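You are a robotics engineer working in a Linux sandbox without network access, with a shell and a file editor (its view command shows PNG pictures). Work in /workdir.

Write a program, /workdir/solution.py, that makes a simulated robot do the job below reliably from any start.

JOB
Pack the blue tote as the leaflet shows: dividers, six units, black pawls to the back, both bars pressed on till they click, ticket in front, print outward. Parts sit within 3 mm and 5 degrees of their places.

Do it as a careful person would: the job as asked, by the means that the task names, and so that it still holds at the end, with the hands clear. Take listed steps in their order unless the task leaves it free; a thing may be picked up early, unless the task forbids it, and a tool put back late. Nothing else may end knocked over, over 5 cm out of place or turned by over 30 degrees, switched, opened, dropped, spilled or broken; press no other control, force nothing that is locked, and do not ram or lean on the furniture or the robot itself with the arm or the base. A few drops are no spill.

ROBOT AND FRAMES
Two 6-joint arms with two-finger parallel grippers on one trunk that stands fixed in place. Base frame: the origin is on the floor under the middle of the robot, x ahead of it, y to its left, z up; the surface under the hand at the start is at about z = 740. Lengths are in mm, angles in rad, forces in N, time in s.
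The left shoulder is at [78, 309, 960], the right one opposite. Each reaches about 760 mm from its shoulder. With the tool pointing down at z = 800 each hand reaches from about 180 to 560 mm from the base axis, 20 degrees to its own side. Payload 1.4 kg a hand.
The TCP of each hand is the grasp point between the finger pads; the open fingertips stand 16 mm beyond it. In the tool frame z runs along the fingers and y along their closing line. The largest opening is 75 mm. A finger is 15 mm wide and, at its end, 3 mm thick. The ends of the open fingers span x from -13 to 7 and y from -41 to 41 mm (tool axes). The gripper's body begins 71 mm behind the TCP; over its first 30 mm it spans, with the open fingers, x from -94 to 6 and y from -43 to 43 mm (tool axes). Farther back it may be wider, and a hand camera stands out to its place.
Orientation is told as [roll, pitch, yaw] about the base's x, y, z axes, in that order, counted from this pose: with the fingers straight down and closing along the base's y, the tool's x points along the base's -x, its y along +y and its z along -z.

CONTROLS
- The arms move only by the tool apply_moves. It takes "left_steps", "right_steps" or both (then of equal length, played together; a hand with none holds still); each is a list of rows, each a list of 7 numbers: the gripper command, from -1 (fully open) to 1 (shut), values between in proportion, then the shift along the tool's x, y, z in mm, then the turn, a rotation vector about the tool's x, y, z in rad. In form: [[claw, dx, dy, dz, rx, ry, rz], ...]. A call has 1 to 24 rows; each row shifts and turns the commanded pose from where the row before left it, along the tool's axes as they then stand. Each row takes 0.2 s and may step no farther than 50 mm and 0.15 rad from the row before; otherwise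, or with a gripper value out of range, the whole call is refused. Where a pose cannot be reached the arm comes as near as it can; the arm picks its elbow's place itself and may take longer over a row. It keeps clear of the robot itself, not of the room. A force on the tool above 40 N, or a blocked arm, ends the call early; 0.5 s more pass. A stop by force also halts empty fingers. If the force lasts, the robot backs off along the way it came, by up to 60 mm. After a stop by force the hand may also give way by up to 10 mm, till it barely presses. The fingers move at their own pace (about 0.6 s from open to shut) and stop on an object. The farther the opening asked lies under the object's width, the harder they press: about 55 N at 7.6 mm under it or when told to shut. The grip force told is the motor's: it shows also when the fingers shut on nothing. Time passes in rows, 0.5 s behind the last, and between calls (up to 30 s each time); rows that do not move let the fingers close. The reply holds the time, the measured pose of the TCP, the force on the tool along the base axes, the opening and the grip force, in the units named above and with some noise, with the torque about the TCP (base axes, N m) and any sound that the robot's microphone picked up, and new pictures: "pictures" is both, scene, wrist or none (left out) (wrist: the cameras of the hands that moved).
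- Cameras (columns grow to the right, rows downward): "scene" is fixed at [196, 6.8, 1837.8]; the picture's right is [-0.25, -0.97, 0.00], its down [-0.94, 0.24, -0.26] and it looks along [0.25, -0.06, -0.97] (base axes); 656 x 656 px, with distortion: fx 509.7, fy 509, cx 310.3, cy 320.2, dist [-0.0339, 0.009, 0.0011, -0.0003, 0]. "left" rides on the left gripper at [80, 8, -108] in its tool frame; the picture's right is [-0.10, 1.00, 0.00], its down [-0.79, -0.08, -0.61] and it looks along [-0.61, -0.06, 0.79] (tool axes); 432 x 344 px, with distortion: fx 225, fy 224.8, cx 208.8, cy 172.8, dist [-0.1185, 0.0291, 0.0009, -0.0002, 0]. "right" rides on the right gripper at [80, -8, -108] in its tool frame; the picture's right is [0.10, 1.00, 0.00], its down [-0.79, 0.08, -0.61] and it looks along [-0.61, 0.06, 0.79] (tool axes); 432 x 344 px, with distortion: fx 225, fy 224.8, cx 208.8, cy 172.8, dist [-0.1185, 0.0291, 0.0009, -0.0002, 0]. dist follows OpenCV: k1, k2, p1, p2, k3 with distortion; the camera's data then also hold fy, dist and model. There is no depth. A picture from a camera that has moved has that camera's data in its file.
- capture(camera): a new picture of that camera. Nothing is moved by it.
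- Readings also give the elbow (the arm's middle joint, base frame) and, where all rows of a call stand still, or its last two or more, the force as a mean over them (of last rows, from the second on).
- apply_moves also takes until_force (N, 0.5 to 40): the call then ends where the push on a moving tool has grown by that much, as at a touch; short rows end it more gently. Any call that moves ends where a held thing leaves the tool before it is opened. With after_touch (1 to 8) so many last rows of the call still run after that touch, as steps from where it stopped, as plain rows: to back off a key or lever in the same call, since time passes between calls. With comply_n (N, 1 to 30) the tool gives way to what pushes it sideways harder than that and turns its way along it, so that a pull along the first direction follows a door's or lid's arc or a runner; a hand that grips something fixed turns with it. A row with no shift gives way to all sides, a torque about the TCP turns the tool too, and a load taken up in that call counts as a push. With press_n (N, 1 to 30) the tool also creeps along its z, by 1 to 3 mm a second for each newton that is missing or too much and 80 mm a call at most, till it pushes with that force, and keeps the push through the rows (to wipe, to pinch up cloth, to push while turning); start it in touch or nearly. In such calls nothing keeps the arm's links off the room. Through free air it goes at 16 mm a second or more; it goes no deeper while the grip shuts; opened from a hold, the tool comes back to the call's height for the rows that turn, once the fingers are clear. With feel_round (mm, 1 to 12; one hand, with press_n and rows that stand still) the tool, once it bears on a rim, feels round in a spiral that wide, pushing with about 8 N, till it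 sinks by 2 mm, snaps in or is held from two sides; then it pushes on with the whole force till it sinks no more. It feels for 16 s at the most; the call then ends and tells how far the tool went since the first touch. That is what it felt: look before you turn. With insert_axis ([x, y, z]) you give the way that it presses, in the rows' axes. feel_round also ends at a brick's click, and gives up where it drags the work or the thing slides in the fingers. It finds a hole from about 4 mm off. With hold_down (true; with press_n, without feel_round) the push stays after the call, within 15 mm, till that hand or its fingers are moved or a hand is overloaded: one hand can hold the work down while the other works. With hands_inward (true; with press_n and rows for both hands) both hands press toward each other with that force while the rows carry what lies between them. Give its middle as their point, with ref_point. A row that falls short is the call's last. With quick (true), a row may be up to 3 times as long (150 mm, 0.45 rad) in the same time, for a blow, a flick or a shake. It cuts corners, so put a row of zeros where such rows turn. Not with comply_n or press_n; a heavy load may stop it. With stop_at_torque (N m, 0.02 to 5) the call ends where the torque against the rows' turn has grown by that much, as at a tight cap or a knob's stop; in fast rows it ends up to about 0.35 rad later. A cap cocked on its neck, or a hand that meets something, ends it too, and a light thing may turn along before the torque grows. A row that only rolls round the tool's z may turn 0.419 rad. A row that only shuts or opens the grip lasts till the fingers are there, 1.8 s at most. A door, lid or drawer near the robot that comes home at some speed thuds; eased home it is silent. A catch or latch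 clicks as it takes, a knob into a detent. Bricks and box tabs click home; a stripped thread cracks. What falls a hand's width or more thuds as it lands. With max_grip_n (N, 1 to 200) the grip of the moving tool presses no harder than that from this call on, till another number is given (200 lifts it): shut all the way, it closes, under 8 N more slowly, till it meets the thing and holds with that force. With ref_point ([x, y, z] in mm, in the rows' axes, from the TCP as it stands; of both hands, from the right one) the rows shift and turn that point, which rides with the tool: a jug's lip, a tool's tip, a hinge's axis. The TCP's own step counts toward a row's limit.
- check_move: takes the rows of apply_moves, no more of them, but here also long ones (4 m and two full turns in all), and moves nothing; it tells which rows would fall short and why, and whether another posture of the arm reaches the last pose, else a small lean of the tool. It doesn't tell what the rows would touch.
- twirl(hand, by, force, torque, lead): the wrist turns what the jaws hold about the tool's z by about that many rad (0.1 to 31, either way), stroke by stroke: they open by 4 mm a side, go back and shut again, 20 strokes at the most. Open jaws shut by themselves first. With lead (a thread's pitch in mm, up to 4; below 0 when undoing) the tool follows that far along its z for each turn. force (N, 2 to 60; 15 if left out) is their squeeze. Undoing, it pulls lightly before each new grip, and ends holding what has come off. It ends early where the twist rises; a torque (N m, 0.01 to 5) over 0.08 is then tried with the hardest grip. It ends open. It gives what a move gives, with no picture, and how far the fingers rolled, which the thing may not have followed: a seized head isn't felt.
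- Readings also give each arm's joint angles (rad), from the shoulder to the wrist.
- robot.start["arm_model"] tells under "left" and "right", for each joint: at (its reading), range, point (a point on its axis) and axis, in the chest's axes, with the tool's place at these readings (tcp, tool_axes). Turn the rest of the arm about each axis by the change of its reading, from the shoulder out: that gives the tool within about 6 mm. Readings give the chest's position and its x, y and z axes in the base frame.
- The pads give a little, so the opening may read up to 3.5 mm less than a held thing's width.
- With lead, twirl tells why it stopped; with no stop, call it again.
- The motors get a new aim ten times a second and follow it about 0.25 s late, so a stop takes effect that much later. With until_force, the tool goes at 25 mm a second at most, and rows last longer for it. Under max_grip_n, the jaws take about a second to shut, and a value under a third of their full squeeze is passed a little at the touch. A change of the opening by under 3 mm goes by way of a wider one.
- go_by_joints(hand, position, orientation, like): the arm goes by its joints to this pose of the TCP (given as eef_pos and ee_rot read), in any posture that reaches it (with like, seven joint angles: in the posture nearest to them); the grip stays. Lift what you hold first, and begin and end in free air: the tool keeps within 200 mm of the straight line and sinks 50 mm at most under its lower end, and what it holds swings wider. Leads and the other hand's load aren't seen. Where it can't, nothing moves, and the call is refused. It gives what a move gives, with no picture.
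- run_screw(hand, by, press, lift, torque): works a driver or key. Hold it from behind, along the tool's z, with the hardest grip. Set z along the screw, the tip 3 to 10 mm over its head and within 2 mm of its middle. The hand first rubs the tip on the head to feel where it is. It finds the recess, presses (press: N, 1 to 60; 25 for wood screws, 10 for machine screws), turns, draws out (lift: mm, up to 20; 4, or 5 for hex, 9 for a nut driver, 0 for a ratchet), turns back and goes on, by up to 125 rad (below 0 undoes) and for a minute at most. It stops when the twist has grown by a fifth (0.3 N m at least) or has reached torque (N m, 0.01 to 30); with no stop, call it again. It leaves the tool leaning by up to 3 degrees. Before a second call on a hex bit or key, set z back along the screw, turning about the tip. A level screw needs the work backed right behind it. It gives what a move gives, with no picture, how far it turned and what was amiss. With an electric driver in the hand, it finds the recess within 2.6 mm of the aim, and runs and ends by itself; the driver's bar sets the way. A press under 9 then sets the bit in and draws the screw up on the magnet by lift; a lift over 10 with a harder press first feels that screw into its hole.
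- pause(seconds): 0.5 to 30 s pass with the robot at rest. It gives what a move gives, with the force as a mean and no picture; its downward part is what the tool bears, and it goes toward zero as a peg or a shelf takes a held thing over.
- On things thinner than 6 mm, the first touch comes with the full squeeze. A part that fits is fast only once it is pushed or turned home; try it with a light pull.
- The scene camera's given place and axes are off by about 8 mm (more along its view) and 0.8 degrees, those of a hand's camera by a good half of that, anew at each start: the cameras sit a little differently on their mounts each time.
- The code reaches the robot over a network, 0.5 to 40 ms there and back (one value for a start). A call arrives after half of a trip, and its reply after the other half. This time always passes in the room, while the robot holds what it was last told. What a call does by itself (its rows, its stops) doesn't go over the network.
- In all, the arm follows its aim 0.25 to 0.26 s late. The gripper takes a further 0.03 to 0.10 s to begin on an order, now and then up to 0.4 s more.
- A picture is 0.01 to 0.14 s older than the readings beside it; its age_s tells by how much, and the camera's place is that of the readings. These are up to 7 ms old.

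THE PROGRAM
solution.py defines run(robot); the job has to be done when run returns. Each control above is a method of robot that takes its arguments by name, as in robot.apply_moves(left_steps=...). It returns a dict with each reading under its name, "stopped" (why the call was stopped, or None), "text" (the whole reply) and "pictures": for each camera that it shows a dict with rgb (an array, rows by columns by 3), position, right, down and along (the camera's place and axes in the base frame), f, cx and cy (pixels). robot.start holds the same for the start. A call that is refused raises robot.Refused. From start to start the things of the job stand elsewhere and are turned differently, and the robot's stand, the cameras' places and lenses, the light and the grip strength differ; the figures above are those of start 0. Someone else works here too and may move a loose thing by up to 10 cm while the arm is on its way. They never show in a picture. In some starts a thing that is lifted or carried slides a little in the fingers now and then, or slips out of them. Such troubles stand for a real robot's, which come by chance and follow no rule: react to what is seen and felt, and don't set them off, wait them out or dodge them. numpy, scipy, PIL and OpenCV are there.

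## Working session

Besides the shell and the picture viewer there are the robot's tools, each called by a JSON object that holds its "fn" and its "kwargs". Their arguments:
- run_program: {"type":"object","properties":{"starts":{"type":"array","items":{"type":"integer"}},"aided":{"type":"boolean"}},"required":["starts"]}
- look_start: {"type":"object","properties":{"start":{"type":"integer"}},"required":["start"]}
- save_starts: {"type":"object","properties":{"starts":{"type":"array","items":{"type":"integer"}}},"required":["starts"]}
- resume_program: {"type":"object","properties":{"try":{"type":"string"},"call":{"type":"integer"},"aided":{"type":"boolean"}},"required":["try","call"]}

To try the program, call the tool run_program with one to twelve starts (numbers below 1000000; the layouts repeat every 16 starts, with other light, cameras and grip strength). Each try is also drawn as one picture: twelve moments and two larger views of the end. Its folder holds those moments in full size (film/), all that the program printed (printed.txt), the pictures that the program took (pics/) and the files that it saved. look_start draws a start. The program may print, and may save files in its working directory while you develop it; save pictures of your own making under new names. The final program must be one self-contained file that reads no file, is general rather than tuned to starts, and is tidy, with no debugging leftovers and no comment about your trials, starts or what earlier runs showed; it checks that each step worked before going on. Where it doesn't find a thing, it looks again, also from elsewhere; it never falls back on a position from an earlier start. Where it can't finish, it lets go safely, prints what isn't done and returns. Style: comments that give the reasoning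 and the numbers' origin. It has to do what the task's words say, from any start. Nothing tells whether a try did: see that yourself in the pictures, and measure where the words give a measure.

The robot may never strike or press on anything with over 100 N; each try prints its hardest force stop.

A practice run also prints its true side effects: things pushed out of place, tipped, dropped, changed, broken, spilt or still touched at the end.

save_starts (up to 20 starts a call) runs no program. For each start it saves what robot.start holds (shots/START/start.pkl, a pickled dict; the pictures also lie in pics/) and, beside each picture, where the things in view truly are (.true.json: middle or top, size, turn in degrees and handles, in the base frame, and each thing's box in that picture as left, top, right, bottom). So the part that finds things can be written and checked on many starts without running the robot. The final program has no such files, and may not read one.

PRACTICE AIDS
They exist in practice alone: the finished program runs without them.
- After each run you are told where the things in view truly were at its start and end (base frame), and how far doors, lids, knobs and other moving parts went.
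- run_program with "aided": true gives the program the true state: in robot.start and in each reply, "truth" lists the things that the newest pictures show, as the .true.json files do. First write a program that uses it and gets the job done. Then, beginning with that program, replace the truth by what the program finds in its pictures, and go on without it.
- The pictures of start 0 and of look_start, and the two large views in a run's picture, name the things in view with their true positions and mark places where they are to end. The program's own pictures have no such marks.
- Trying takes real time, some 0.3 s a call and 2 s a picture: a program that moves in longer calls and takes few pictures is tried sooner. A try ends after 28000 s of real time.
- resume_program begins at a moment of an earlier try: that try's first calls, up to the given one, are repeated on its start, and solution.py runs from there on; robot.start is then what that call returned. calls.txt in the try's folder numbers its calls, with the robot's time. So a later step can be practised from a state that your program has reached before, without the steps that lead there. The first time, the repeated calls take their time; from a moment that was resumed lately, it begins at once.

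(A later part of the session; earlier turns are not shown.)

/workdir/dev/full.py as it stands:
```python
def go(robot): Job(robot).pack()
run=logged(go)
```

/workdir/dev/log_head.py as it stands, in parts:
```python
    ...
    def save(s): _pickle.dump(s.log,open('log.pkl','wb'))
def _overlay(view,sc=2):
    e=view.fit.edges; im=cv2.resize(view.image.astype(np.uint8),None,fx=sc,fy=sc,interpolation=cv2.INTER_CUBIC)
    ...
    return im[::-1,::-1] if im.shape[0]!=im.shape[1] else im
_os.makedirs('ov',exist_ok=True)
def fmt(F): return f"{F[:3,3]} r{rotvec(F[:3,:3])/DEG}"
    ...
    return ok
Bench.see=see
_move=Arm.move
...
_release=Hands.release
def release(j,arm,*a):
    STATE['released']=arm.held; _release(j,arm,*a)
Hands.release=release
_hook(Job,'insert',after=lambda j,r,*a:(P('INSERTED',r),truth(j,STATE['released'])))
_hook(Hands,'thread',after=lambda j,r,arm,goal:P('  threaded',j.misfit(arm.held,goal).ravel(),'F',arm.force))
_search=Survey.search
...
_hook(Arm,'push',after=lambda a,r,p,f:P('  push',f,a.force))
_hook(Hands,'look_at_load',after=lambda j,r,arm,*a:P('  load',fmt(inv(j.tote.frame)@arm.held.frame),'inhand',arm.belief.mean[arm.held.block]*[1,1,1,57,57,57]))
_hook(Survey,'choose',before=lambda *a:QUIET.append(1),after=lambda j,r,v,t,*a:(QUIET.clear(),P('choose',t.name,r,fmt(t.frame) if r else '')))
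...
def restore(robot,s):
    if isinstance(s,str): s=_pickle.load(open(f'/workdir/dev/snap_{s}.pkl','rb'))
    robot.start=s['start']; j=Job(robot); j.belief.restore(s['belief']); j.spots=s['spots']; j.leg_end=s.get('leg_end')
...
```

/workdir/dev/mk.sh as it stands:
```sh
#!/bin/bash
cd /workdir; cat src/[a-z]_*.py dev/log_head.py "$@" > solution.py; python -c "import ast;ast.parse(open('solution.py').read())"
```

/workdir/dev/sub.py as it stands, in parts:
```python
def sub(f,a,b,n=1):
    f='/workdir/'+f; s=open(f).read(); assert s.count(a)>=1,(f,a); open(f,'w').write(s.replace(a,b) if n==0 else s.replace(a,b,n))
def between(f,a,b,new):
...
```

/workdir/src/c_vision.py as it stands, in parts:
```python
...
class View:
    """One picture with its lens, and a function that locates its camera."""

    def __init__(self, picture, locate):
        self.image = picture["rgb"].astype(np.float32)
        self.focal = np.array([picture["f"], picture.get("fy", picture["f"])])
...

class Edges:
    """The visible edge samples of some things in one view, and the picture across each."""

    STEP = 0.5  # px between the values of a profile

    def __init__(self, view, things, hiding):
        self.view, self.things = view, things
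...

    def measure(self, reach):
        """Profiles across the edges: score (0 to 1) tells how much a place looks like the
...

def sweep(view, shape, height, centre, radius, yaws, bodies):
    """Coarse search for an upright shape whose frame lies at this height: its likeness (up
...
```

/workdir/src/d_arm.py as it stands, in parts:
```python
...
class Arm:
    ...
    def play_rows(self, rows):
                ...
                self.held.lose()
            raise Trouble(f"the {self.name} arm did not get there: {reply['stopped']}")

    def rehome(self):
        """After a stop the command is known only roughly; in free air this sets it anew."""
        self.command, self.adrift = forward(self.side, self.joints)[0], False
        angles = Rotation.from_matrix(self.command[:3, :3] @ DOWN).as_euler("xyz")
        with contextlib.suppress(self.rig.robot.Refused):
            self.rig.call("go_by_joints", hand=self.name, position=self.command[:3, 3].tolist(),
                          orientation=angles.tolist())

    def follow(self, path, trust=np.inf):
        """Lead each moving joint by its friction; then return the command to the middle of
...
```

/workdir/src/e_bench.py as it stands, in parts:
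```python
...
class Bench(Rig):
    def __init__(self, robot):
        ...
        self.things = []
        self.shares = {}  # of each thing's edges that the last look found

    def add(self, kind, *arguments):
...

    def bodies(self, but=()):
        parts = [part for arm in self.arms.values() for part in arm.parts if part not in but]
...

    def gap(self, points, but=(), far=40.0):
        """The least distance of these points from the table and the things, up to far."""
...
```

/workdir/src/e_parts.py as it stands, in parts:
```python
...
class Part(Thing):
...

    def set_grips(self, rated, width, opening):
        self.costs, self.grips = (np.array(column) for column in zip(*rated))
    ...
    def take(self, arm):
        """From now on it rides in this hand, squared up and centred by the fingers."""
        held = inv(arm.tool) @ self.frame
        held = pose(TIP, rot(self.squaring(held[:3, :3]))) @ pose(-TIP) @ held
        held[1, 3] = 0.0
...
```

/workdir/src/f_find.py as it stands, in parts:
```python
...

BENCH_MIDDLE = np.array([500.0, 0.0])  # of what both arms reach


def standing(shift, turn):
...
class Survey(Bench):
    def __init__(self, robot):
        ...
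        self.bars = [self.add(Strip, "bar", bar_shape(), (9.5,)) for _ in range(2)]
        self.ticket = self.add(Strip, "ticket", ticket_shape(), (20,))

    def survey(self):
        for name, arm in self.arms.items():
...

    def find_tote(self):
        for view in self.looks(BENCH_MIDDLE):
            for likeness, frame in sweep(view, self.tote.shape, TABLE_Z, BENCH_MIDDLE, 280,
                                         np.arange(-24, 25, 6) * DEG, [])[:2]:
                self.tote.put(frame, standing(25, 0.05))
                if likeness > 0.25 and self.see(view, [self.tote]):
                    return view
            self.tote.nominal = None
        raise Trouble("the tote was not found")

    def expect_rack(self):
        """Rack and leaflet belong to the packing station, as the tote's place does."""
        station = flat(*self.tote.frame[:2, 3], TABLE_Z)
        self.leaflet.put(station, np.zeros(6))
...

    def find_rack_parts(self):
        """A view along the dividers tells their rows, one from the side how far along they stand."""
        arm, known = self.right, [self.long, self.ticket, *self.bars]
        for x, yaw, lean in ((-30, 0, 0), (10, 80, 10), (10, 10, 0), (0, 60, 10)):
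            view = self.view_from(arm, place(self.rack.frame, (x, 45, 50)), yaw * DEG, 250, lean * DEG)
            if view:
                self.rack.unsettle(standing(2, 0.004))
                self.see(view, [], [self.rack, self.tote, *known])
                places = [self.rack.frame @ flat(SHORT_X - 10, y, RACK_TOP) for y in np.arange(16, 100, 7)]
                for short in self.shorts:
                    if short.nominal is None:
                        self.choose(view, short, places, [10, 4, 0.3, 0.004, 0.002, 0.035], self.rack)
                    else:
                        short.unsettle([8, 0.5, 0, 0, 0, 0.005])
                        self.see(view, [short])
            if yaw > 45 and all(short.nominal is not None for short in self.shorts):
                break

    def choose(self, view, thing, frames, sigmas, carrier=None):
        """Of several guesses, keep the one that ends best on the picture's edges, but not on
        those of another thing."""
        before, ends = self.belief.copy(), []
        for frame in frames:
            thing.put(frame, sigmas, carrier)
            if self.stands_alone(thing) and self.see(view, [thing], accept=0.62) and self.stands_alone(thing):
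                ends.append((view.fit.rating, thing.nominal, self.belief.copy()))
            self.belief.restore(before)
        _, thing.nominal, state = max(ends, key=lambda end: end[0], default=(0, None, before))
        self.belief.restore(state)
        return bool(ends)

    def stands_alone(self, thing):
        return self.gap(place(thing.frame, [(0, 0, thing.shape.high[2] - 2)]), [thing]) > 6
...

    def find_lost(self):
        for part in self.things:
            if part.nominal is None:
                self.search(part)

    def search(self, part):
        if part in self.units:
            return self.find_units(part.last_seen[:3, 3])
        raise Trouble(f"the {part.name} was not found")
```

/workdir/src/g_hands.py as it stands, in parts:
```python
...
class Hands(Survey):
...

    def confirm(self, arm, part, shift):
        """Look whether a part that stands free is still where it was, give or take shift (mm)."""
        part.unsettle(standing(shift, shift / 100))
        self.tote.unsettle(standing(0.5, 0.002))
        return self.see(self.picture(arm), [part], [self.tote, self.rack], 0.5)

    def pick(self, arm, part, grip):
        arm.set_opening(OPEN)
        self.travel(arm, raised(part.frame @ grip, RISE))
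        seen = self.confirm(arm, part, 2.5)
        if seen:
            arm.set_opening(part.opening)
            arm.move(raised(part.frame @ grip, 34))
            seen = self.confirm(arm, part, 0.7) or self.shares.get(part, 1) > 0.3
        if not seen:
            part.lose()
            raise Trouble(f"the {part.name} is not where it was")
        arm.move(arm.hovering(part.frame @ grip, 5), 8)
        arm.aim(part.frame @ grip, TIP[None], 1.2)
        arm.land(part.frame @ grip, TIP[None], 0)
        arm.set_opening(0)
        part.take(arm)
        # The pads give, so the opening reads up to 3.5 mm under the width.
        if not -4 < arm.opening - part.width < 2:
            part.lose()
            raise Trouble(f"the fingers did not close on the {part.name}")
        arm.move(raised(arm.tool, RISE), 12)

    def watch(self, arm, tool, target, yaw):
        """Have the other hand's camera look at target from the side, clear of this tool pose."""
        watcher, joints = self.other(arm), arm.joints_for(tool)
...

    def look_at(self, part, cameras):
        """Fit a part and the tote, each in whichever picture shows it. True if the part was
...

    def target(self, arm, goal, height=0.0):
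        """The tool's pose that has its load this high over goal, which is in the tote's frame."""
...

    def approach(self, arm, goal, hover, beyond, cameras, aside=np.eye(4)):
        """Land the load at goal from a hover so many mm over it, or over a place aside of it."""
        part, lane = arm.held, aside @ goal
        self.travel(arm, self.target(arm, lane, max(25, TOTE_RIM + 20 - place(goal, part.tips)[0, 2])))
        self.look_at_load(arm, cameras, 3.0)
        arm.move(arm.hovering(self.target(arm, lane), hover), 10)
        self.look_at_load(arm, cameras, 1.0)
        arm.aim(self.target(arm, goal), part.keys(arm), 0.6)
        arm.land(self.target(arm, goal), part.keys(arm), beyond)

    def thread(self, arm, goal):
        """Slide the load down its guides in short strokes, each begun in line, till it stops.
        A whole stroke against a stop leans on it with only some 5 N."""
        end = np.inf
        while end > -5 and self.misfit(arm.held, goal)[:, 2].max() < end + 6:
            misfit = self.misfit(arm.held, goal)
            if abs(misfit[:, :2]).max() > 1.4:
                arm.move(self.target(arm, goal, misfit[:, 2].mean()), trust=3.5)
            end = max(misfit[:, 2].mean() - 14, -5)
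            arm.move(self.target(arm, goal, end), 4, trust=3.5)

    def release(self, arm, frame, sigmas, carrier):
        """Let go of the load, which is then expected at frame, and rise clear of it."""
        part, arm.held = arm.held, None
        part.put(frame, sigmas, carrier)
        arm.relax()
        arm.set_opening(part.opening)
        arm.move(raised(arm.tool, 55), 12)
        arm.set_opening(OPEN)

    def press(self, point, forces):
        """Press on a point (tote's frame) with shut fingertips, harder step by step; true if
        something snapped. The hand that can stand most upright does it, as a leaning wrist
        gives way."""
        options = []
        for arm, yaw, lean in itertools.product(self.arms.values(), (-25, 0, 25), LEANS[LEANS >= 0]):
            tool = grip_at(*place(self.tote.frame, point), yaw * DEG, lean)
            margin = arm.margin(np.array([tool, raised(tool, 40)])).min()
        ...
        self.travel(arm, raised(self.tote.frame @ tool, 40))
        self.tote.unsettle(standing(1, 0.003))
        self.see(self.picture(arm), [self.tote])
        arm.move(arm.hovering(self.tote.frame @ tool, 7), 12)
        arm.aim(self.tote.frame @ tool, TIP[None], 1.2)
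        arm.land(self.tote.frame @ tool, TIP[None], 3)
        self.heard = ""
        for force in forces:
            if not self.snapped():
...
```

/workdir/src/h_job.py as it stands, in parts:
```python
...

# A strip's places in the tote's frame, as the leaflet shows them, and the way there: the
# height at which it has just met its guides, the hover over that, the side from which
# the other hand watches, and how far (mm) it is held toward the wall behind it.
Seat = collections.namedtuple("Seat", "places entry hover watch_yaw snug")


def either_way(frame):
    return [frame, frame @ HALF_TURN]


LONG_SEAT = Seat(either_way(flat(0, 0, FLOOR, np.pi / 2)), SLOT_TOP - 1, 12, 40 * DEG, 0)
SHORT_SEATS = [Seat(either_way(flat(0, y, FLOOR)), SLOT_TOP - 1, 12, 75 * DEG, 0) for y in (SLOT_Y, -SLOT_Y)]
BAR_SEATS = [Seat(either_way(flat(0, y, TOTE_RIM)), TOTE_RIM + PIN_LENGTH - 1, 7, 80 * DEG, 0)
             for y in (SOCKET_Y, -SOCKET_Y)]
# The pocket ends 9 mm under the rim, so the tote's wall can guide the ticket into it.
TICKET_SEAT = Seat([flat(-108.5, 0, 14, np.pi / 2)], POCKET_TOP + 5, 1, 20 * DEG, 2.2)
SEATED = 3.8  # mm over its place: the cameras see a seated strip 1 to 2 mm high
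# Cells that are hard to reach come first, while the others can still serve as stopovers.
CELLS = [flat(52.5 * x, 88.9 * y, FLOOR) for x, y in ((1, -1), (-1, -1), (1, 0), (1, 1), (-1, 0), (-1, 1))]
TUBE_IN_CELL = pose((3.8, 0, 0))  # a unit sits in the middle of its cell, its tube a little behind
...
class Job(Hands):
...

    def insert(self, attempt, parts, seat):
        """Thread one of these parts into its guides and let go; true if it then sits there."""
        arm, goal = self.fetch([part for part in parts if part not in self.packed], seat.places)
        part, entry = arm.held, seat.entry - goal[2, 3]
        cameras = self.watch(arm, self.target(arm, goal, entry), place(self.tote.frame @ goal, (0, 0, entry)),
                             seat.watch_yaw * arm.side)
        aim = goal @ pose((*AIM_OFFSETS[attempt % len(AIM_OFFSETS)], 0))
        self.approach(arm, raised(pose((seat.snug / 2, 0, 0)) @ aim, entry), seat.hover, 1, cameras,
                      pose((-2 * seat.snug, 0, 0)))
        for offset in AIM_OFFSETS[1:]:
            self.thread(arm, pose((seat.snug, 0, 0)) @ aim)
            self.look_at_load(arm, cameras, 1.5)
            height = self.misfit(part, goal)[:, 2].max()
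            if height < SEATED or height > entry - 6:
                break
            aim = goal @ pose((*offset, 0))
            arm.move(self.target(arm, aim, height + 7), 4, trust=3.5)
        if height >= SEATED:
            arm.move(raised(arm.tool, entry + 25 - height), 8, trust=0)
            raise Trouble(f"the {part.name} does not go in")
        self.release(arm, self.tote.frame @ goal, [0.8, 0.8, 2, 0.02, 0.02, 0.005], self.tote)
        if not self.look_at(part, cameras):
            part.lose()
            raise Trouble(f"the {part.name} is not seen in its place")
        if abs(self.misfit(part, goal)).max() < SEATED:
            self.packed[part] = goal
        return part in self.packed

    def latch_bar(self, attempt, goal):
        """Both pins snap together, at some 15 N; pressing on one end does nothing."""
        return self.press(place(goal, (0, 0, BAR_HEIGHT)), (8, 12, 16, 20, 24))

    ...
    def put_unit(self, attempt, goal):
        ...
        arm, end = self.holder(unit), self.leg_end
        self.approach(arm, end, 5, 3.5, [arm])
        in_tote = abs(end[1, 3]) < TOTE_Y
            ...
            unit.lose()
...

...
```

```bash
cd /workdir; cp -r src bak/src_b; cat > /tmp/ed1.py <<'E'
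import sys; sys.path.insert(0,'/workdir/dev')
from sub import *
f='src/c_vision.py'
sub(f,'''    """One picture with its lens, and a function that locates its camera."""
''','''    """One picture with its lens, and a function that locates its camera."""

    hands = None  # (shape, frame) of the hands' parts, once the arms have moved on
''')
sub(f,'''    """The visible edge samples of some things in one view, and the picture across each."""

    STEP = 0.5  # px between the values of a profile

''','''    """The visible edge samples of some things in one view, and the picture across each."""

''')
sub(f,'''class Edges:
''','''STEP = 0.5  # px between the values of a profile across an edge


class Edges:
''')
between(f,'    def measure(self, reach):','def sweep(','''    def profiles(self, offsets):
        """At these offsets (px) across each edge: a score (0 to 1) of how much the place
        looks like the edge, and the plain gradient, whose peak gives its place."""
        middle = self.pixels[:, None] + offsets[:, None] * self.normal[:, None]
        colours = np.mean([self.view.sample(middle + k * self.along[:, None]) for k in (-1.2, 0, 1.2)], 0)
        channel = (colours * self.mix[:, None]).sum(-1)
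        bright = np.linalg.norm(colours, axis=-1) + 30
        cue = np.where(self.by_hue[:, None], channel / bright / 0.04, np.log(bright) / 0.07)
        score, slope = (
            np.where(self.sign[:, None] == 0, abs(change), change * self.sign[:, None])
            for change in (gaussian_filter1d(values, 0.8 / STEP, order=1, mode="nearest") / STEP
                           for values in (cue, channel)))
        peak = np.zeros(score.shape, bool)
        peak[:, 1:-1] = (slope[:, 1:-1] >= slope[:, :-2]) & (slope[:, 1:-1] > slope[:, 2:])
        return np.tanh(np.maximum(score, 0)) * (self.view.inside(middle, 1) & peak & (slope > 1.0)), slope


EDGE_SIGMA = 0.6  # px: with it a whole edge errs by 0.35 px, as rounded rims do
SURE = 0.72  # right fits find 0.7 to 0.9 of the edges, half-right ones under 0.6


class Fit:
    """One try to fit things to some views. The belief's mean is prior + root @ draw."""

    def __init__(self, belief, views, things, hiding, root, rng):
        prior = belief.mean.copy()
        self.things, self.draw, self.shares, self.rating = things, np.zeros(len(prior)), {}, 0.0
        for scale in (np.inf, 5.0, 0.0, 0.0):  # px; edges are chosen anew after each stage
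            belief.mean = prior + root @ self.draw
            self.edges = [Edges(view, things, hiding(view)) for view in views]
            self.edges = [edges for edges in self.edges if len(edges.owner) >= 8]
            if not self.edges:
                self.shares = {}
                break
            self.owner, self.weights, self.by_hue = self.gather(lambda e: (e.owner, e.weights, e.by_hue))
            spread = self.gather(Edges.predict)[1] @ root
            doubt = np.percentile(np.linalg.norm(spread, axis=1), 90)
            if scale == np.inf:
                self.doubt = doubt
            if scale and doubt > 0.8:
                self.measure(min(3.5 * min(doubt, scale) + 2, 110))
                axes = np.linalg.svd(spread, full_matrices=False)[2][:6 * len(things)]
                self.draw += axes.T @ self.search(spread @ axes.T, axes @ self.draw, scale, rng)
            else:
                self.measure(4)
            for width in (3.0, 2.0, 2.0, 1.4, 1.4) if scale else (1.4, 1.2, 1.0):
                belief.mean = prior + root @ self.draw
                self.refine(root, width)
            if doubt <= 0.8 and scale < np.inf:
                break
        belief.mean = prior

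    def gather(self, function):
        """The arrays that function gives for each view's edges, joined."""
        return [np.concatenate(arrays) for arrays in zip(*map(function, self.edges))]

    def measure(self, reach):
        self.offsets = np.arange(-np.ceil(reach) - 3, np.ceil(reach) + 3.1, STEP)
        self.score, self.slope = self.gather(lambda edges: edges.profiles(self.offsets))

    def match(self, expected, width):
        """The best edge near each expected offset, and its score."""
        nearness = np.exp(-0.5 * ((self.offsets - expected[:, None]) / width) ** 2)
        best = np.clip((self.score * nearness).argmax(1), 1, len(self.offsets) - 2)
        rows = np.arange(len(best))
        before, at, after = (self.slope[rows, best + k] for k in (-1, 0, 1))
        fraction = np.clip(0.5 * (before - after) / np.minimum(before - 2 * at + after, -1e-6), -1, 1)
        return self.offsets[best] + STEP * fraction, self.score[rows, best]

    def search(self, spread, centre, scale, rng):
        """The likeliest draw from the prior, sought within some scale of the draw centre,
        at which the profiles were taken. spread turns draws into offsets (px).

        Annealing: draws are rated on blurred scores, and the best are shaken and
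        rated again on sharper ones.
        """
        size = np.sqrt(np.mean(spread**2, 0))
        steps = rng.normal(size=(900, len(size))) * np.minimum(1.2, scale / (size + 1e-9))
        steps[0] = 0
        worth = np.where(self.by_hue, 1.0, 0.5) * np.sqrt(self.weights)
        worth *= 60 / worth.sum()  # a full match outweighs any draw that the prior allows
        blur = max(min(size.max(), scale) / 4, 1.0)
        while True:
            cells = blur / STEP
            scores = gaussian_filter1d(maximum_filter1d(self.score, 2 * int(cells) + 1), cells * 0.6)
            index = np.rint((steps @ spread.T - self.offsets[0]) / STEP).astype(int)
            rating = scores[np.arange(len(scores)), np.clip(index, 0, len(self.offsets) - 1)] @ worth
            best = steps[np.argsort(0.5 * ((centre + steps) ** 2).sum(1) - rating)[:45]]
            if blur < 0.6:
                return best[0]
            shake = np.minimum(blur / (size + 1e-9), 0.6) * rng.normal(size=(855, len(size)))
            steps = np.r_[best, np.repeat(best, 19, 0) + shake * rng.uniform(0.3, 1.2, (855, 1))]
            blur *= 0.75

    def refine(self, root, width):
        """A robust Gauss-Newton step toward the edges found within width (px)."""
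        expected, slopes = self.gather(Edges.predict)
        found, score = self.match(expected, width)
        spread, miss = slopes @ root, found - expected
        weights = self.weights * score / EDGE_SIGMA**2 / (1 + (miss / (0.6 * width)) ** 2) ** 2
        self.normal = np.eye(len(self.draw)) + spread.T @ (spread * weights[:, None])
        self.draw = np.linalg.solve(self.normal, spread.T @ (weights * (miss + spread @ self.draw)))
        self.good = (abs(miss) < 1.0) & (score > 0.3)
        self.shares = {}
        for k, thing in enumerate(self.things):
            mine = self.owner == k
            if mine.sum() >= 8:
                self.shares[thing] = np.average(self.good[mine], weights=self.weights[mine])
        self.rating = np.average(self.good, weights=self.weights) - self.draw @ self.draw / 300


def observe(belief, views, things, hiding, accept):
    """Update the belief from some views, and give the best fit, with the share of edges found
    of each thing that is in view. Nothing changes unless all of those reach the share accept.

    hiding(view) lists the (shape, frame) pairs of all else that may cover an edge.
    """
    rng = np.random.default_rng(0)
    values, vectors = np.linalg.eigh(belief.cov)
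    root = vectors * np.sqrt(np.maximum(values, 0))
    fits = [Fit(belief, views, things, hiding, root, rng)]
    while len(fits) < 4 and fits[-1].shares and fits[-1].rating < SURE and fits[0].doubt > 2:
        fits.append(Fit(belief, views, things, hiding, root, rng))
    best = max(fits, key=lambda fit: fit.rating)
    if best.shares and min(best.shares.values()) >= accept:
        belief.mean = belief.mean + root @ best.draw
        belief.cov = root @ np.linalg.solve(best.normal, root.T)
    return best


''')
f='src/e_bench.py'
sub(f,'''        self.shares = {}  # of each thing's edges that the last look found
''','''        self.shares, self.fit = {}, None  # of the last look: the edges found of each thing
''')
between(f,'    def bodies(self','    def gap(','''    def bodies(self, but=(), hands=None):
        parts = [part for arm in self.arms.values() for part in arm.parts if part not in but and not hands]
        return [(thing.shape, thing.frame) for thing in self.located(but) + parts] + (hands or [])

    def freeze(self, view, anchor):
        """Tie a view to a thing that it shows, so that it still serves after the arms have moved."""
        offset, view.hands = inv(anchor.frame) @ view.locate()[0], self.bodies(self.things)
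        view.locate = lambda: (anchor.frame @ offset, anchor.locate()[1])
        return view

    def see(self, views, needed, helpers=(), accept=0.55):
        """Fit things to some views; true if all that are needed were found. The helpers pin
        the camera down, and are left out where they do not fit."""
        things, self.shares = [*needed, *helpers], {}
        while things:
            self.fit = observe(self.belief, views, things, lambda view: self.bodies(things, view.hands), accept)
            shares = self.fit.shares
            self.shares.update(shares)
            poor = [thing for thing, share in shares.items() if share < accept]
            if not poor:
                return bool(shares) and all(thing in shares for thing in needed)
            if all(thing in needed for thing in poor):
                break
            things = [thing for thing in things if thing in needed or thing not in poor]
        return False

''')
import re
for f in ('src/f_find.py','src/g_hands.py','src/h_job.py'):
    s=open('/workdir/'+f).read()
    s=re.sub(r'self\.see\((view|overview|self\.picture\(\w+\)|arm\.view\(self\.robot\.start\["pictures"\]\[name\]\)),',r'self.see([\1],',s)
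    open('/workdir/'+f,'w').write(s)
E
python /tmp/ed1.py; grep -n "self.see(" src/*.py; cat dev/lib.py
```

```text
src/f_find.py:28:            self.see([arm.view(self.robot.start["pictures"][name])], arm.parts)
src/f_find.py:31:        self.see([overview], [self.tote], self.bars)  # the yellow bars give the rack roughly
src/f_find.py:51:                    self.see([view], [], [self.tote])
src/f_find.py:59:                if likeness > 0.25 and self.see([view], [self.tote]):
src/f_find.py:81:            if view and self.see([view], [self.tote], accept=0.65):
src/f_find.py:82:                self.see([view], arm.parts)
src/f_find.py:96:                self.see([view], [], [self.rack, self.tote, *known])
src/f_find.py:103:                        self.see([view], [short])
src/f_find.py:113:            if self.stands_alone(thing) and self.see([view], [thing], accept=0.62) and self.stands_alone(thing):
src/f_find.py:134:                            self.see([view], lost[:1])
src/g_hands.py:55:        return self.see([self.picture(arm)], [part], [self.tote, self.rack], 0.5)
src/g_hands.py:94:            self.see([self.picture(camera)], [], [part, self.tote], 0.6)
src/g_hands.py:161:        self.see([self.picture(arm)], [self.tote])
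src/h_job.py:154:        if not self.see([self.picture(arm)], [unit], [self.tote]):
import os,glob
os.environ.setdefault('OMP_NUM_THREADS','1'); os.environ.setdefault('OPENBLAS_NUM_THREADS','1')
import pickle,time
for _f in sorted(glob.glob('/workdir/src/[a-z]_*.py')): exec(compile(open(_f).read(),_f,'exec'))
np.set_printoptions(precision=2,suppress=True,linewidth=170)
from data import views,sheet,grid
def overlay(view,sc=2,flip=True):
    e=view.fit.edges; im=cv2.resize(view.image.astype(np.uint8),None,fx=sc,fy=sc,interpolation=cv2.INTER_CUBIC)
    for p,g,m,n in zip(e.pixels,getattr(view.fit,'good',[]),getattr(view.fit,'miss',[]),e.normal):
        cv2.circle(im,tuple(int(round(x)) for x in (p+.5)*sc-.5),1,(0,255,0) if g else (255,0,0),-1)
    return im[::-1,::-1] if flip and im.shape[0]!=im.shape[1] else im
def shots(run):
    L=pickle.load(open(f'/workdir/runs/{run}/log.pkl','rb')); out=[]; note=None; last=L[0][2]
    for n,k,r in L:
        if n=='note': note=k
        elif n=='capture':
            p=dict(r['pictures'][k['camera']]); p.update(note); p['last']=last; out.append(p)
        else: last=r
    return out,L[0][2]
class Fake:
    def __init__(s,start): s.start=start
def up(p): return p['rgb'][::-1,::-1]
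def replay(run):
    """job with robot=None-like; yields (camera, view) while feeding the replies"""
    L=pickle.load(open(glob.glob(f'/workdir/runs/{run}*')[0]+'/log.pkl','rb'))
    return L
def feed(j,L):
    for n,k,r in L[1:]:
        if n=='note': continue
        if n=='capture':
            c=k['camera']; p=r['pictures'][c]
            yield c,(j.arms[c].view(p) if c!='scene' else View(p,lambda p=p:j.belief.frame(np.eye(4),None,camera_pose(p),j.scene_error)))
        else:
            for a in j.arms.values(): a.read(r)
```

```bash
cd /workdir; cat > /tmp/ed2.py <<'E'
import sys; sys.path.insert(0,'/workdir/dev')
from sub import *
f='src/f_find.py'
between(f,'    def find_rack_parts(self):','    def stands_alone','''    def find_rack_parts(self):
        """A view along the dividers tells their rows, those from the side how far along they
        stand. A short one may stand anywhere between the long one and the rack's edge."""
        views = []
        for x, yaw, lean in RACK_VIEWS:
            view = self.view_from(self.right, place(self.rack.frame, (x, 45, 50)), yaw * DEG, 250, lean * DEG)
            if view:
                self.rack.unsettle(standing(2, 0.004))
                self.see([view], [], [self.rack, self.tote, self.long, self.ticket, *self.bars])
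                views.append(self.freeze(view, self.rack))
        places = [self.rack.frame @ flat(SHORT_X - 8, y, RACK_TOP) for y in np.arange(16, 100, 7)]
        for short in self.shorts + self.shorts[:1]:  # the first once more, as the second hides it
            short.last_seen = places[len(places) // 2]
            self.choose(views, short, places, [12, 4, 0.3, 0.004, 0.002, 0.035], self.rack)

    def choose(self, views, thing, frames, sigmas, carrier=None):
        """Of several guesses, keep the one that ends best on the views' edges, but not on those
        of another thing."""
        before, ends = self.belief.copy(), []
        for frame in frames:
            thing.put(frame, sigmas, carrier)
            if self.stands_alone(thing) and self.see(views, [thing], accept=0.5) and self.stands_alone(thing):
                ends.append((self.fit.rating, thing.nominal, self.belief.copy()))
            self.belief.restore(before)
        _, thing.nominal, state = max(ends, key=lambda end: end[0], default=(0, None, before))
        self.belief.restore(state)
        return bool(ends)

''')
sub(f,'''BENCH_MIDDLE = np.array([500.0, 0.0])  # of what both arms reach
''','''BENCH_MIDDLE = np.array([500.0, 0.0])  # of what both arms reach
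RACK_VIEWS = [(-30, 0, 0), (10, 80, 10), (10, 35, 10)]
''')
f='dev/log_head.py'
between(f,'def _overlay','_os.makedirs','''def _overlay(fit,sc=2):
    ims=[]; k=0
    for e in fit.edges:
        im=cv2.resize(e.view.image.astype(np.uint8),None,fx=sc,fy=sc,interpolation=cv2.INTER_CUBIC)
        for p,g in zip(e.pixels,getattr(fit,'good',[])[k:]):
            cv2.circle(im,tuple(int(round(x)) for x in (p+.5)*sc-.5),1,(0,255,0) if g else (255,0,0),-1)
        k+=len(e.pixels); ims.append(im[::-1,::-1] if im.shape[0]!=im.shape[1] else im)
    h=max(i.shape[0] for i in ims)
    return np.concatenate([np.pad(i,((0,h-i.shape[0]),(0,0),(0,0))) for i in ims],1)
''')
between(f,'def see(self','Bench.see=see','''def see(self,views,needed,helpers=(),accept=.55):
    if QUIET: return _see(self,views,needed,helpers,accept)
    view=views[0]; rel=lambda t:inv(view.locate()[0])@t.frame
    before=[rel(t) for t in needed]; ok=_see(self,views,needed,helpers,accept); STATE['pics']+=1; n=STATE['pics']
    if self.fit.edges: cv2.imwrite(f'ov/{n:03d}.jpg',_overlay(self.fit)[...,::-1])
    C=view.locate()[0]
    P(f'see#{n}',ok,' '.join(f'{t.name.replace("divider","").replace("hand ","").strip()}:{s:.2f}' for t,s in self.shares.items() if not isinstance(t,HandPart) or s<.6),f'doubt {getattr(self.fit,"doubt",0):.1f}',*[diff(t.frame,C@b) for t,b in zip(needed[:1],before)])
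    return ok
''')
E
python /tmp/ed2.py; cat > dev/t1.py <<'E'
from lib import *
import sys
RACK_VIEWS[:]=RACK_VIEWS[:2]
for run in sys.argv[1:]:
    L=[x for x in pickle.load(open(f'/workdir/runs/{run}/log.pkl','rb')) if x[0]!='note']
    class R:
        start=L[0][2]; Refused=type('Refused',(Exception,),{}); n=0
        def __getattr__(s,name):
            def f(**k):
                s.n+=1; assert L[s.n][0]==name,(s.n,name,L[s.n][0]); return L[s.n][2]
            return f
    r=R(); j=Job(r); _c=j.choose
    def ch(views,t,*a):
        t0=time.time(); ok=_c(views,t,*a); j.see(views,[t],accept=2) if ok else 0
        print('  ',ok,ok and (inv(j.rack.frame)@t.frame)[:2,3],ok and round(yaw_of(t.frame)/DEG,1),round(j.fit.rating,2),round(time.time()-t0,1),end=''); return ok
    j.choose=ch
    print(run,end='')
    try: j.survey()
    except AssertionError as e: print(e)
    tr=[x for c in L[:r.n+1] for x in c[2].get('truth') or []]; T=[x for x in tr if 'tote' in x['name']][0]
    print('\n    true',{(int(x['centre'][0]-T['centre'][0]+12),int(x['centre'][1]-T['centre'][1]+272.5),int(x['yaw'])) for x in tr if 'short' in x['name']})
E
cd dev; (python t1.py 015_start6 015_start10 015_start13 015_start0 015_start2 015_start3 > /tmp/o1 2>&1 &  python t1.py 015_start4 015_start5 015_start8 015_start11 015_start14 015_start115 >/tmp/o2 2>&1; wait); cat /tmp/o1 /tmp/o2
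```

```text
015_start6   True [16.15 53.72] -1.3 0.8 4.4   True [34.51 81.71] -1.1 0.7 4.3   True [16.15 53.66] -1.3 0.82 2.7
    true {(35, 80, 0), (16, 54, -1)}
015_start10   True [26.65 25.3 ] -1.0 0.75 5.2   True [35.53 80.27] -0.1 0.73 4.9   True [26.65 25.3 ] -1.0 0.75 5.2
    true {(35, 80, 0), (26, 26, -1)}
015_start13   True [22.05 33.8 ] 0.5 0.88 4.1   True [36.31 80.29] -0.3 0.72 3.8   True [22.05 33.8 ] 0.5 0.88 2.8
    true {(35, 80, 0), (21, 34, 1)}
015_start0   True [17.93 50.1 ] 0.0 0.83 2.5   True [36.13 80.44] -0.0 0.83 2.1   True [17.89 49.98] -0.0 0.85 2.7
    true {(35, 80, 0), (17, 50, 0)}
015_start2   True [36.29 57.5 ] -1.0 0.59 6.1   True [34.17 82.  ] -1.7 0.71 4.3   True [36.18 57.1 ] -1.3 0.65 5.2
    true {(35, 80, 0), (35, 57, -1)}
015_start3   True [35.78 41.98] 0.1 0.79 4.6   True [33.31 50.79] 0.2 0.37 4.2   True [35.71 41.86] 0.0 0.81 3.2
    true {(35, 42, 0), (34, 67, 2)}
015_start4   True [10.11 31.32] -3.1 0.89 4.5   True [35.26 81.24] -1.1 0.73 4.6   True [10.11 31.32] -3.1 0.89 4.7
    true {(35, 80, 0), (10, 31, -3)}
015_start5   True [35.51 42.01] -0.6 0.81 5.3   True [35.51 80.15] -0.5 0.61 3.8   True [35.44 41.92] -0.6 0.82 3.5
    true {(35, 80, 0), (35, 42, 0)}
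015_start8   True [35.9  42.16] 0.1 0.88 3.9   True [36.75 67.34] 3.7 0.87 3.7   True [35.82 42.01] 0.0 0.87 4.1
    true {(35, 42, 0), (36, 67, 3)}
015_start11   True [30.28 46.37] -3.7 0.86 4.2   True [34.74 81.51] -1.0 0.67 3.8   True [30.19 46.26] -3.7 0.89 3.3
    true {(35, 80, 0), (30, 46, -4)}
015_start14   True [35.71 42.37] -0.0 0.84 2.8   True [25.05 68.15] -1.9 0.84 2.4   True [34.86 76.69] 0.9 0.2 3.7
    true {(35, 42, 0), (25, 68, -2)}
015_start115   True [36.21 41.84] -0.0 0.89 3.5   True [34.79 66.99] 2.6 0.84 3.0   True [36.23 41.77] -0.0 0.89 2.8
    true {(35, 42, 0), (34, 67, 2)}
```

```bash
cd /workdir/dev; cat > /tmp/dbg.py <<'E'
s=open('t1.py').read().replace("    j.choose=ch\n","""    j.choose=ch
    _s=j.see
    def see(views,needed,*a,**k):
        ok=_s(views,needed,*a,**k)
        if len(views)>1: print('\\n      ',ok,(inv(j.rack.frame)@needed[0].frame)[:2,3],round(j.fit.rating,2),[len(e.owner) for e in j.fit.edges],round(j.fit.weights.sum(),1),j.stands_alone(needed[0]),end='')
        return ok
    j.see=see
""")
exec(s)
E
cp /tmp/dbg.py t2.py; python t2.py 015_start14 | tail -13;  python t2.py 015_start3 | sed -n 14,27p
```

```text
       False [25.05 68.15] 0.84 [70, 44] 26.5 True   True [25.05 68.15] -1.9 0.84 2.5
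       True [28.32  5.23] 0.7 [26] 4.6 False
       True [27.99  5.36] 0.54 [25, 17] 8.8 False
       True [35.64 42.27] 0.84 [106, 96] 46.1 True
       True [35.67 42.3 ] 0.87 [106, 96] 46.1 True
       True [35.68 42.33] 0.87 [106, 96] 46.1 True
       True [35.69 42.36] 0.85 [106, 96] 46.1 True
       True [25.16 67.28] 0.68 [36, 43] 15.4 False
       True [34.86 76.69] 1.0 [8] 3.0 True
       True [22.08 84.2 ] 0.6 [52, 27] 19.1 True
       True [22.08 84.28] 0.59 [52, 27] 19.1 True
       False [34.86 76.69] 0.2 [39, 25] 14.6 True   True [34.86 76.69] 0.9 0.2 4.0
    true {(35, 42, 0), (25, 68, -2)}
       False [35.78 41.98] 0.79 [103, 73] 40.0 True   True [35.78 41.98] 0.1 0.79 4.4
       True [33.95  3.84] 0.81 [57, 11] 13.7 False
       True [35.01 41.74] 0.69 [70, 69] 31.0 False
       True [35.73 41.92] 0.76 [72, 73] 33.2 False
       True [33.31 50.79] 0.8 [11] 3.3 True
       True [ 4.77 65.82] 0.7 [72, 48] 26.7 True
       True [34.89 67.2 ] 0.77 [84, 42] 29.5 True
       True [34.94 67.27] 0.79 [84, 42] 29.5 True
       False [27. 79.] 0.2 [67, 52] 29.3 True
       False [27. 86.] 0.25 [64, 64] 29.5 True
       False [27. 93.] 0.25 [64, 65] 29.6 True
       False [33.31 50.79] 0.37 [102, 32] 28.8 True   True [33.31 50.79] 0.2 0.37 3.8
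       False [27. 16.] 0.35 [48, 25] 16.0 True
       True [35.66 41.77] 0.73 [103, 102] 45.8 True
```

```bash
cd /workdir; cat > /tmp/ed3.py <<'E'
import sys; sys.path.insert(0,'/workdir/dev')
from sub import *
f='src/c_vision.py'
sub(f,'''        self.rating = np.average(self.good, weights=self.weights) - self.draw @ self.draw / 300
''','''        # A few edges may fit by chance, so some are counted as missed in any case.
        self.rating = self.good @ self.weights / (self.weights.sum() + 5) - self.draw @ self.draw / 300
''')
sub(f,'SURE = 0.72  # right fits find 0.7 to 0.9 of the edges, half-right ones under 0.6','SURE = 0.65  # a rating; right fits find 0.7 to 0.9 of the edges, half-right ones under 0.6')
f='src/f_find.py'
sub(f,'''            if self.stands_alone(thing) and self.see(views, [thing], accept=0.5) and self.stands_alone(thing):
''','''            if all(self.stands_alone(thing) and self.see(views, [thing], accept=0.5) for _ in range(2)):
''')
E
python /tmp/ed3.py; cd dev; (python t1.py 015_start6 015_start10 015_start13 015_start0 015_start2 015_start3 > /tmp/o1 2>&1 &  python t1.py 015_start4 015_start5 015_start8 015_start11 015_start14 015_start115 >/tmp/o2 2>&1; wait); cat /tmp/o1 /tmp/o2
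```

```text
015_start6   True [16.16 53.77] -1.3 0.69 4.7   True [34.61 81.88] -1.2 0.59 4.4   True [16.13 53.63] -1.3 0.72 3.1
    true {(35, 80, 0), (16, 54, -1)}
015_start10   True [26.66 25.34] -1.0 0.67 7.1   True [35.57 80.28] -0.1 0.63 5.1   True [26.66 25.34] -1.0 0.67 5.3
    true {(35, 80, 0), (26, 26, -1)}
015_start13   True [21.83 33.86] 0.6 0.76 4.5   True [36.3 80.3] -0.3 0.59 4.4   True [21.95 33.79] 0.5 0.75 3.8
    true {(35, 80, 0), (21, 34, 1)}
015_start0   True [18.06 50.14] 0.0 0.72 3.4   True [36.14 80.41] -0.0 0.7 2.8   True [18.16 50.06] -0.0 0.76 3.3
    true {(35, 80, 0), (17, 50, 0)}
015_start2   True [36.31 57.49] -1.0 0.5 6.0   True [34.21 81.9 ] -1.7 0.6 4.4   True [36.17 57.04] -1.3 0.59 5.1
    true {(35, 80, 0), (35, 57, -1)}
015_start3   True [35.79 41.98] 0.1 0.7 4.5   True [34.92 67.22] 2.7 0.69 3.8   True [35.76 41.96] 0.1 0.73 3.2
    true {(35, 42, 0), (34, 67, 2)}
015_start4   True [10.09 31.33] -3.2 0.79 5.8   True [35.81 79.94] -0.1 0.62 5.2   True [10.1  31.29] -3.2 0.78 6.5
    true {(35, 80, 0), (10, 31, -3)}
015_start5   True [35.62 42.39] -0.3 0.74 5.8   True [35.49 80.15] -0.4 0.54 4.8   True [35.61 42.26] -0.4 0.75 3.9
    true {(35, 80, 0), (35, 42, 0)}
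015_start8   True [35.94 42.23] 0.2 0.76 4.4   True [36.76 67.33] 3.8 0.79 3.8   True [35.88 42.05] 0.1 0.78 4.4
    true {(35, 42, 0), (36, 67, 3)}
015_start11   True [30.28 46.39] -3.7 0.76 4.7   True [35.79 79.99] 0.1 0.58 4.7   True [30.24 46.37] -3.7 0.8 3.8
    true {(35, 80, 0), (30, 46, -4)}
015_start14   True [35.94 42.39] -0.0 0.77 3.3   True [25.16 68.09] -1.9 0.72 3.1   True [35.91 42.35] -0.1 0.8 3.1
    true {(35, 42, 0), (25, 68, -2)}
015_start115   True [36.14 41.88] 0.0 0.79 4.0   True [34.8  67.03] 2.6 0.73 3.8   True [36.1  41.83] -0.0 0.82 3.5
    true {(35, 42, 0), (34, 67, 2)}
```

```bash
cd /workdir; cat > /tmp/ed4.py <<'E'
import sys; sys.path.insert(0,'/workdir/dev')
from sub import *
f='src/g_hands.py'
between(f,'    def confirm(self','    def watch(','''    def confirm(self, arm, part, shift):
        """Look whether a part that stands free is still where it was, give or take shift (mm).
        A divider is seen edge on from here, and shows only some of its edges."""
        part.unsettle(standing(shift, shift / 100))
        self.tote.unsettle(standing(0.5, 0.002))
        view = self.picture(arm)
        return self.see([view], [part], [self.tote, self.rack], 0.5) or (
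            part.width < 6 and self.see([view], [part], accept=0.4))

    def pick(self, arm, part, grip):
        arm.set_opening(OPEN)
        self.travel(arm, raised(part.frame @ grip, RISE))
        seen = self.confirm(arm, part, 2.5) or part.just_found
        part.just_found = False
        if seen:
            arm.set_opening(part.opening)
            arm.move(raised(part.frame @ grip, 34))
            seen = self.confirm(arm, part, 0.7) or self.shares.get(part, 1) > 0.25
        if not seen:
            part.lose()
            raise Trouble(f"the {part.name} is not where it was")
        arm.move(arm.hovering(part.frame @ grip, 5), 8)
        arm.aim(part.frame @ grip, TIP[None], 1.2)
        arm.land(part.frame @ grip, TIP[None], 0)
        arm.set_opening(0)
        part.take(arm)
        arm.check_grip()
        arm.move(raised(arm.tool, RISE), 12)

''')
between(f,'    def look_at(self','    def target(','''    def track(self, thing, views, sigmas, factors, accept=0.6):
        """Find a thing anew that may have moved by sigmas, or else by some factors of that.
        True if one of the views shows it, None if it is hidden from all."""
        for factor in factors:
            before, shares = self.belief.copy(), []
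            thing.unsettle(factor * sigmas)
            for view in views:
                self.see([view], [thing], accept=accept)
                shares += self.shares.values()
            if not shares or max(shares) >= accept:
                return True if shares else None
            self.belief.restore(before)
        return False

    def check_tote(self, views):
        """The tote is light: a part that jams can drag it along. If it is missed again just after
        a search has found it, that is put down to the view."""
        missed = self.track(self.tote, views, standing(0.7, 0.003), (1, 6, 30), 0.55) is False
        self.tote_lost = missed and not self.tote_lost
        if self.tote_lost:
            raise Trouble("the tote is not where it was")

    def look_at_load(self, arm, cameras, slide):
        """The load may have slid by so many mm in the fingers, and turned by as many degrees.
        Where it does not show, but the opening tells of it, it is taken to sit as before."""
        part, views = arm.held, [self.picture(camera) for camera in cameras]
        self.check_tote(views)
        sigmas = slide * np.array([1, 0.03, 1, 0.03 * DEG, DEG, part.spin * DEG])
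        found = self.track(part, views, sigmas, (1, 3))
        if found is False and part.width < 6:
            raise Trouble(f"the {part.name} is not seen in the hand")
        return found

''')
between(f,'    def approach(self','    def release(','''    def approach(self, arm, goal, hover, beyond, cameras, aside=np.eye(4)):
        """Land the load at goal from a hover so many mm over it, or over a place aside of it."""
        part, lane = arm.held, aside @ goal
        height = max(25, TOTE_RIM + 20 - place(goal, part.tips)[0, 2])
        self.travel(arm, self.target(arm, lane, height))
        if not self.look_at_load(arm, cameras, 3.0) and cameras == [arm]:
            cameras = self.watch(arm, arm.tool, part.frame[:3, 3], 70 * DEG * arm.side)
            self.look_at_load(arm, cameras, 3.0)
        if height > hover + 20 and not self.lower(arm, lane, hover + 15, 20, 1.6):
            self.back_out(arm, lane, height)
        arm.move(arm.hovering(self.target(arm, lane), hover), 10)
        self.look_at_load(arm, cameras, 1.0)
        arm.aim(self.target(arm, goal), part.keys(arm), 0.6)
        arm.land(self.target(arm, goal), part.keys(arm), beyond)

    def lower(self, arm, goal, end, stroke, slack):
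        """Bring the load down to end (mm over goal) in strokes, each begun within slack of the
        line; false if it is stopped. The arm is so soft that a stroke against a stop leans on
        it with only 0.4 N per mm."""
        while True:
            misfit = self.misfit(arm.held, goal)
            if abs(misfit[:, :2]).max() > slack:
                arm.move(self.target(arm, goal, misfit[:, 2].mean()), trust=3.5)
            height = self.misfit(arm.held, goal)[:, 2].mean() - stroke
            height = end if height < end + stroke / 5 else height
            arm.move(self.target(arm, goal, height), max(4, stroke / 3), trust=3.5)
            if self.misfit(arm.held, goal)[:, 2].mean() > height + 2.7 + 0.3 * stroke:
                return False
            if height == end:
                return True

    def back_out(self, arm, goal, height):
        """Give up this try, and draw the load straight up till it is that high over goal."""
        arm.move(raised(arm.tool, height - self.misfit(arm.held, goal)[:, 2].min()), 8, trust=0)
        raise Trouble(f"the {arm.held.name} does not go in")

''')
sub(f,'''        self.tote.unsettle(standing(1, 0.003))
        self.see([self.picture(arm)], [self.tote])
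''','''        self.check_tote([self.picture(arm)])
''')
sub(f,'''        self.heard = ""
        for force''','''        for force''')
f='src/d_arm.py'
sub(f,'''            raise Trouble(f"the {self.name} arm did not get there: {reply['stopped']}")
''','''            raise Trouble(f"the {self.name} arm did not get there: {reply['stopped']}")
        if self.held:
            self.check_grip()

    def check_grip(self):
        """The pads give, so the opening reads up to 3.5 mm under the width; on a sheet, 2."""
        part = self.held
        if not -(4 if part.width > 6 else 2.3) < self.opening - part.width < 2:
            part.lose()
            raise Trouble(f"the {part.name} is not between the fingers")
''')
f='src/e_parts.py'
sub(f,'''    def set_grips(self''','''    just_found = False  # by a search, which sees more than the look before a grip

    def set_grips(self''')
sub(f,'''        held = inv(arm.tool) @ self.frame
        held = pose(TIP''','''        self.taken_from = self.frame
        held = inv(arm.tool) @ self.frame
        held = pose(TIP''')
f='src/f_find.py'
sub(f,'''        self.ticket = self.add(Strip, "ticket", ticket_shape(), (20,))
''','''        self.ticket = self.add(Strip, "ticket", ticket_shape(), (20,))
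        self.tote_lost = False
''')
between(f,'    def find_tote(self):','    def expect_rack','''    def find_tote(self):
        for view in self.looks(BENCH_MIDDLE):
            for likeness, frame in sweep(view, self.tote.shape, TABLE_Z, BENCH_MIDDLE, 280,
                                         np.arange(-24, 25, 6) * DEG, [])[:2]:
                before, nominal = self.belief.copy(), self.tote.nominal
                self.tote.put(frame, standing(25, 0.05))
                if likeness > 0.25 and self.see([view], [self.tote]):
                    return view
                self.belief.restore(before)
                self.tote.nominal = nominal
        raise Trouble("the tote was not found")

''')
between(f,'    def find_lost(self):',None,'''    def find_lost(self):
        if self.tote_lost:
            self.find_tote()
        for part in self.things:
            if part.nominal is None:
                self.search(part)
                part.just_found = True

    def close_views(self, target):
        """Views of a place from two or three sides."""
        arm, views = self.left if target[1] > self.tote.frame[1, 3] - 50 else self.right, []
        for yaw in (10, -65, 50):
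            view = self.view_from(arm, target, yaw * arm.side * DEG, 270, 5 * DEG)
            if view:
                self.see([view], [], [self.tote, self.rack])
                views.append(self.freeze(view, self.tote))
        return views

    def search(self, part):
        middle = place(part.last_seen, (part.shape.low + part.shape.high) / 2)
        if self.choose(self.close_views(middle), part, [part.last_seen], [5, 5, 1, 0.02, 0.02, 0.05]):
            return
        if part in self.units:
            return self.find_units(part.last_seen[:3, 3])
        raise Trouble(f"the {part.name} was not found")
''')
f='src/h_job.py'
between(f,"# A strip's places",'SEATED =','''# A strip's places in the tote's frame, as the leaflet shows them, and the way there: the
# height at which it is about to meet its guides, the hover over that, how far it then goes
# in short strokes, the side from which the other hand watches, and how far (mm) it is held
# toward the wall behind it.
Seat = collections.namedtuple("Seat", "places entry hover gentle watch_yaw snug")


def either_way(frame):
    return [frame, frame @ HALF_TURN]


# A divider's corners are cut off over 14 mm, and wedge in the tote if pushed beside the slots.
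LONG_SEAT = Seat(either_way(flat(0, 0, FLOOR, np.pi / 2)), SLOT_TOP + 2, 10, 26, 40 * DEG, 0)
SHORT_SEATS = [Seat(either_way(flat(0, y, FLOOR)), SLOT_TOP + 2, 10, 26, 75 * DEG, 0) for y in (SLOT_Y, -SLOT_Y)]
BAR_SEATS = [Seat(either_way(flat(0, y, TOTE_RIM)), TOTE_RIM + PIN_LENGTH - 1, 7, 0, 80 * DEG, 0)
             for y in (SOCKET_Y, -SOCKET_Y)]
# The pocket ends 9 mm under the rim, so the tote's wall can guide the ticket into it.
TICKET_SEAT = Seat([flat(-108.5, 0, 14, np.pi / 2)], POCKET_TOP + 5, 1, 15, 20 * DEG, 1.6)
''')
between(f,'    def insert(self','    def latch_bar','''    def insert(self, attempt, parts, seat):
        """Thread one of these parts into its guides and let go; true if it then sits there."""
        arm, goal = self.fetch([part for part in parts if part not in self.packed], seat.places)
        part, entry = arm.held, seat.entry - goal[2, 3]
        cameras = self.watch(arm, self.target(arm, goal, entry), place(self.tote.frame @ goal, (0, 0, entry)),
                             (seat.watch_yaw + (0, -15, 10)[attempt % 3] * DEG) * arm.side)
        aim = goal @ pose((*AIM_OFFSETS[attempt % len(AIM_OFFSETS)], 0))
        self.heard = ""
        self.approach(arm, raised(pose((seat.snug / 2, 0, 0)) @ aim, entry), seat.hover, 1, cameras,
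                      pose((-2 * seat.snug, 0, 0)))
        aim = pose((seat.snug, 0, 0)) @ aim
        if not seat.gentle or self.lower(arm, aim, entry - seat.gentle, 5 + attempt / 2, 0.8):
            self.lower(arm, aim, -5, 14, 1.4)
        self.look_at_load(arm, cameras, 1.5)
        if self.misfit(part, goal)[:, 2].max() >= SEATED:
            self.back_out(arm, goal, entry + 25)
        self.release(arm, self.tote.frame @ goal, np.zeros(6), self.tote)
        views = [self.picture(camera) for camera in cameras]
        self.check_tote(views)
        if not self.track(part, views, np.array([0.8, 0.8, 2, 0.02, 0.02, 0.005]), (1,), 0.55):
            part.lose()
            self.find_lost()
        return self.accept(part, goal, abs(self.misfit(part, goal)).max() < SEATED)

    def accept(self, part, goal, sits):
        if sits:
            self.packed[part] = goal
            part.put(part.frame, standing(0.5, 0.003), self.tote)
        return sits

''')
sub(f,'''        """Both pins snap together, at some 15 N; pressing on one end does nothing."""
        return self.press(''','''        """Both pins snap together, at some 15 N; pressing on one end does nothing."""
        return self.snapped() or self.press(''')
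between(f,'        self.approach(arm, end, 5','    def unit_sits','''        self.approach(arm, end, 5, 3.5, [arm])
        if self.misfit(unit, end)[:, 2].max() > 7:
            self.back_out(arm, end, RISE)
        in_tote = abs(end[1, 3]) < TOTE_Y
        self.release(arm, self.tote.frame @ end, standing(1.5, 0.03), self.tote if in_tote else None)
        if not self.see([self.picture(arm)], [unit], [self.tote]):
            unit.lose()
            self.find_lost()
        return self.accept(unit, goal, self.unit_sits(unit, goal))

''')
sub(f,'''        return np.linalg.norm(error[:2, 3]) < 2.0 and abs(yaw_of(error)) < 3 * DEG''','''        return np.linalg.norm(error[:2, 3]) < 2.0 and np.linalg.norm(rotvec(error[:3, :3])) < 3 * DEG''')
open('/workdir/'+f,'a').write('''
    def let_go(self):
        """Stand what the hands still hold where it came from, and get clear of everything."""
        for arm in self.arms.values():
            with contextlib.suppress(Trouble):
                if arm.held:
                    goal = inv(self.tote.frame) @ arm.held.taken_from
                    self.travel(arm, self.target(arm, goal, RISE))
                    self.lower(arm, goal, -2, 10, 1.4)
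            with contextlib.suppress(Trouble):
                if arm.held:
                    self.release(arm, arm.held.frame, np.zeros(6), None)
                self.park(arm)

    def undone(self):
        names = [part.name for part in self.things if isinstance(part, Part) and part not in self.packed]
        return [f"{count} x {name}" for name, count in collections.Counter(names).items()]


def run(robot):
    job = Job(robot)
    try:
        job.pack()
    except (Trouble, robot.Refused) as trouble:
        print(f"Not finished, because {trouble}. Not packed: {', '.join(job.undone()) or 'nothing'}.")
    job.let_go()
''')
sub(f,'''        self.persist(self.insert, [self.ticket], TICKET_SEAT)
        for arm in self.arms.values():
            self.park(arm)
''','''        self.persist(self.insert, [self.ticket], TICKET_SEAT)
''')
sub(f,'''        self.survey()
''','''        self.survey()
        self.find_lost()
''')
f='dev/log_head.py'
sub(f,"_hook(Hands,'thread',after=lambda j,r,arm,goal:P('  threaded',j.misfit(arm.held,goal).ravel(),'F',arm.force))","_hook(Hands,'lower',after=lambda j,r,arm,goal,end,*a:P('  lowered',r,end,j.misfit(arm.held,goal).ravel(),'F',arm.force))")
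sub(f,"P('  load',fmt","P('  load',r,fmt")
sub(f,"(P('INSERTED',r),truth(j,STATE['released']))","(P('INSERTED',r),truth(j,STATE['released']))")
open('/workdir/dev/full.py','w').write('''def go(robot):
    j=Job(robot)
    j.pack(); j.let_go(); P('DONE')
run=logged(go)
''')
E
python /tmp/ed4.py; dev/mk.sh dev/full.py; python -m pyflakes solution.py 2>/dev/null | head
```

```text
(no output)
```

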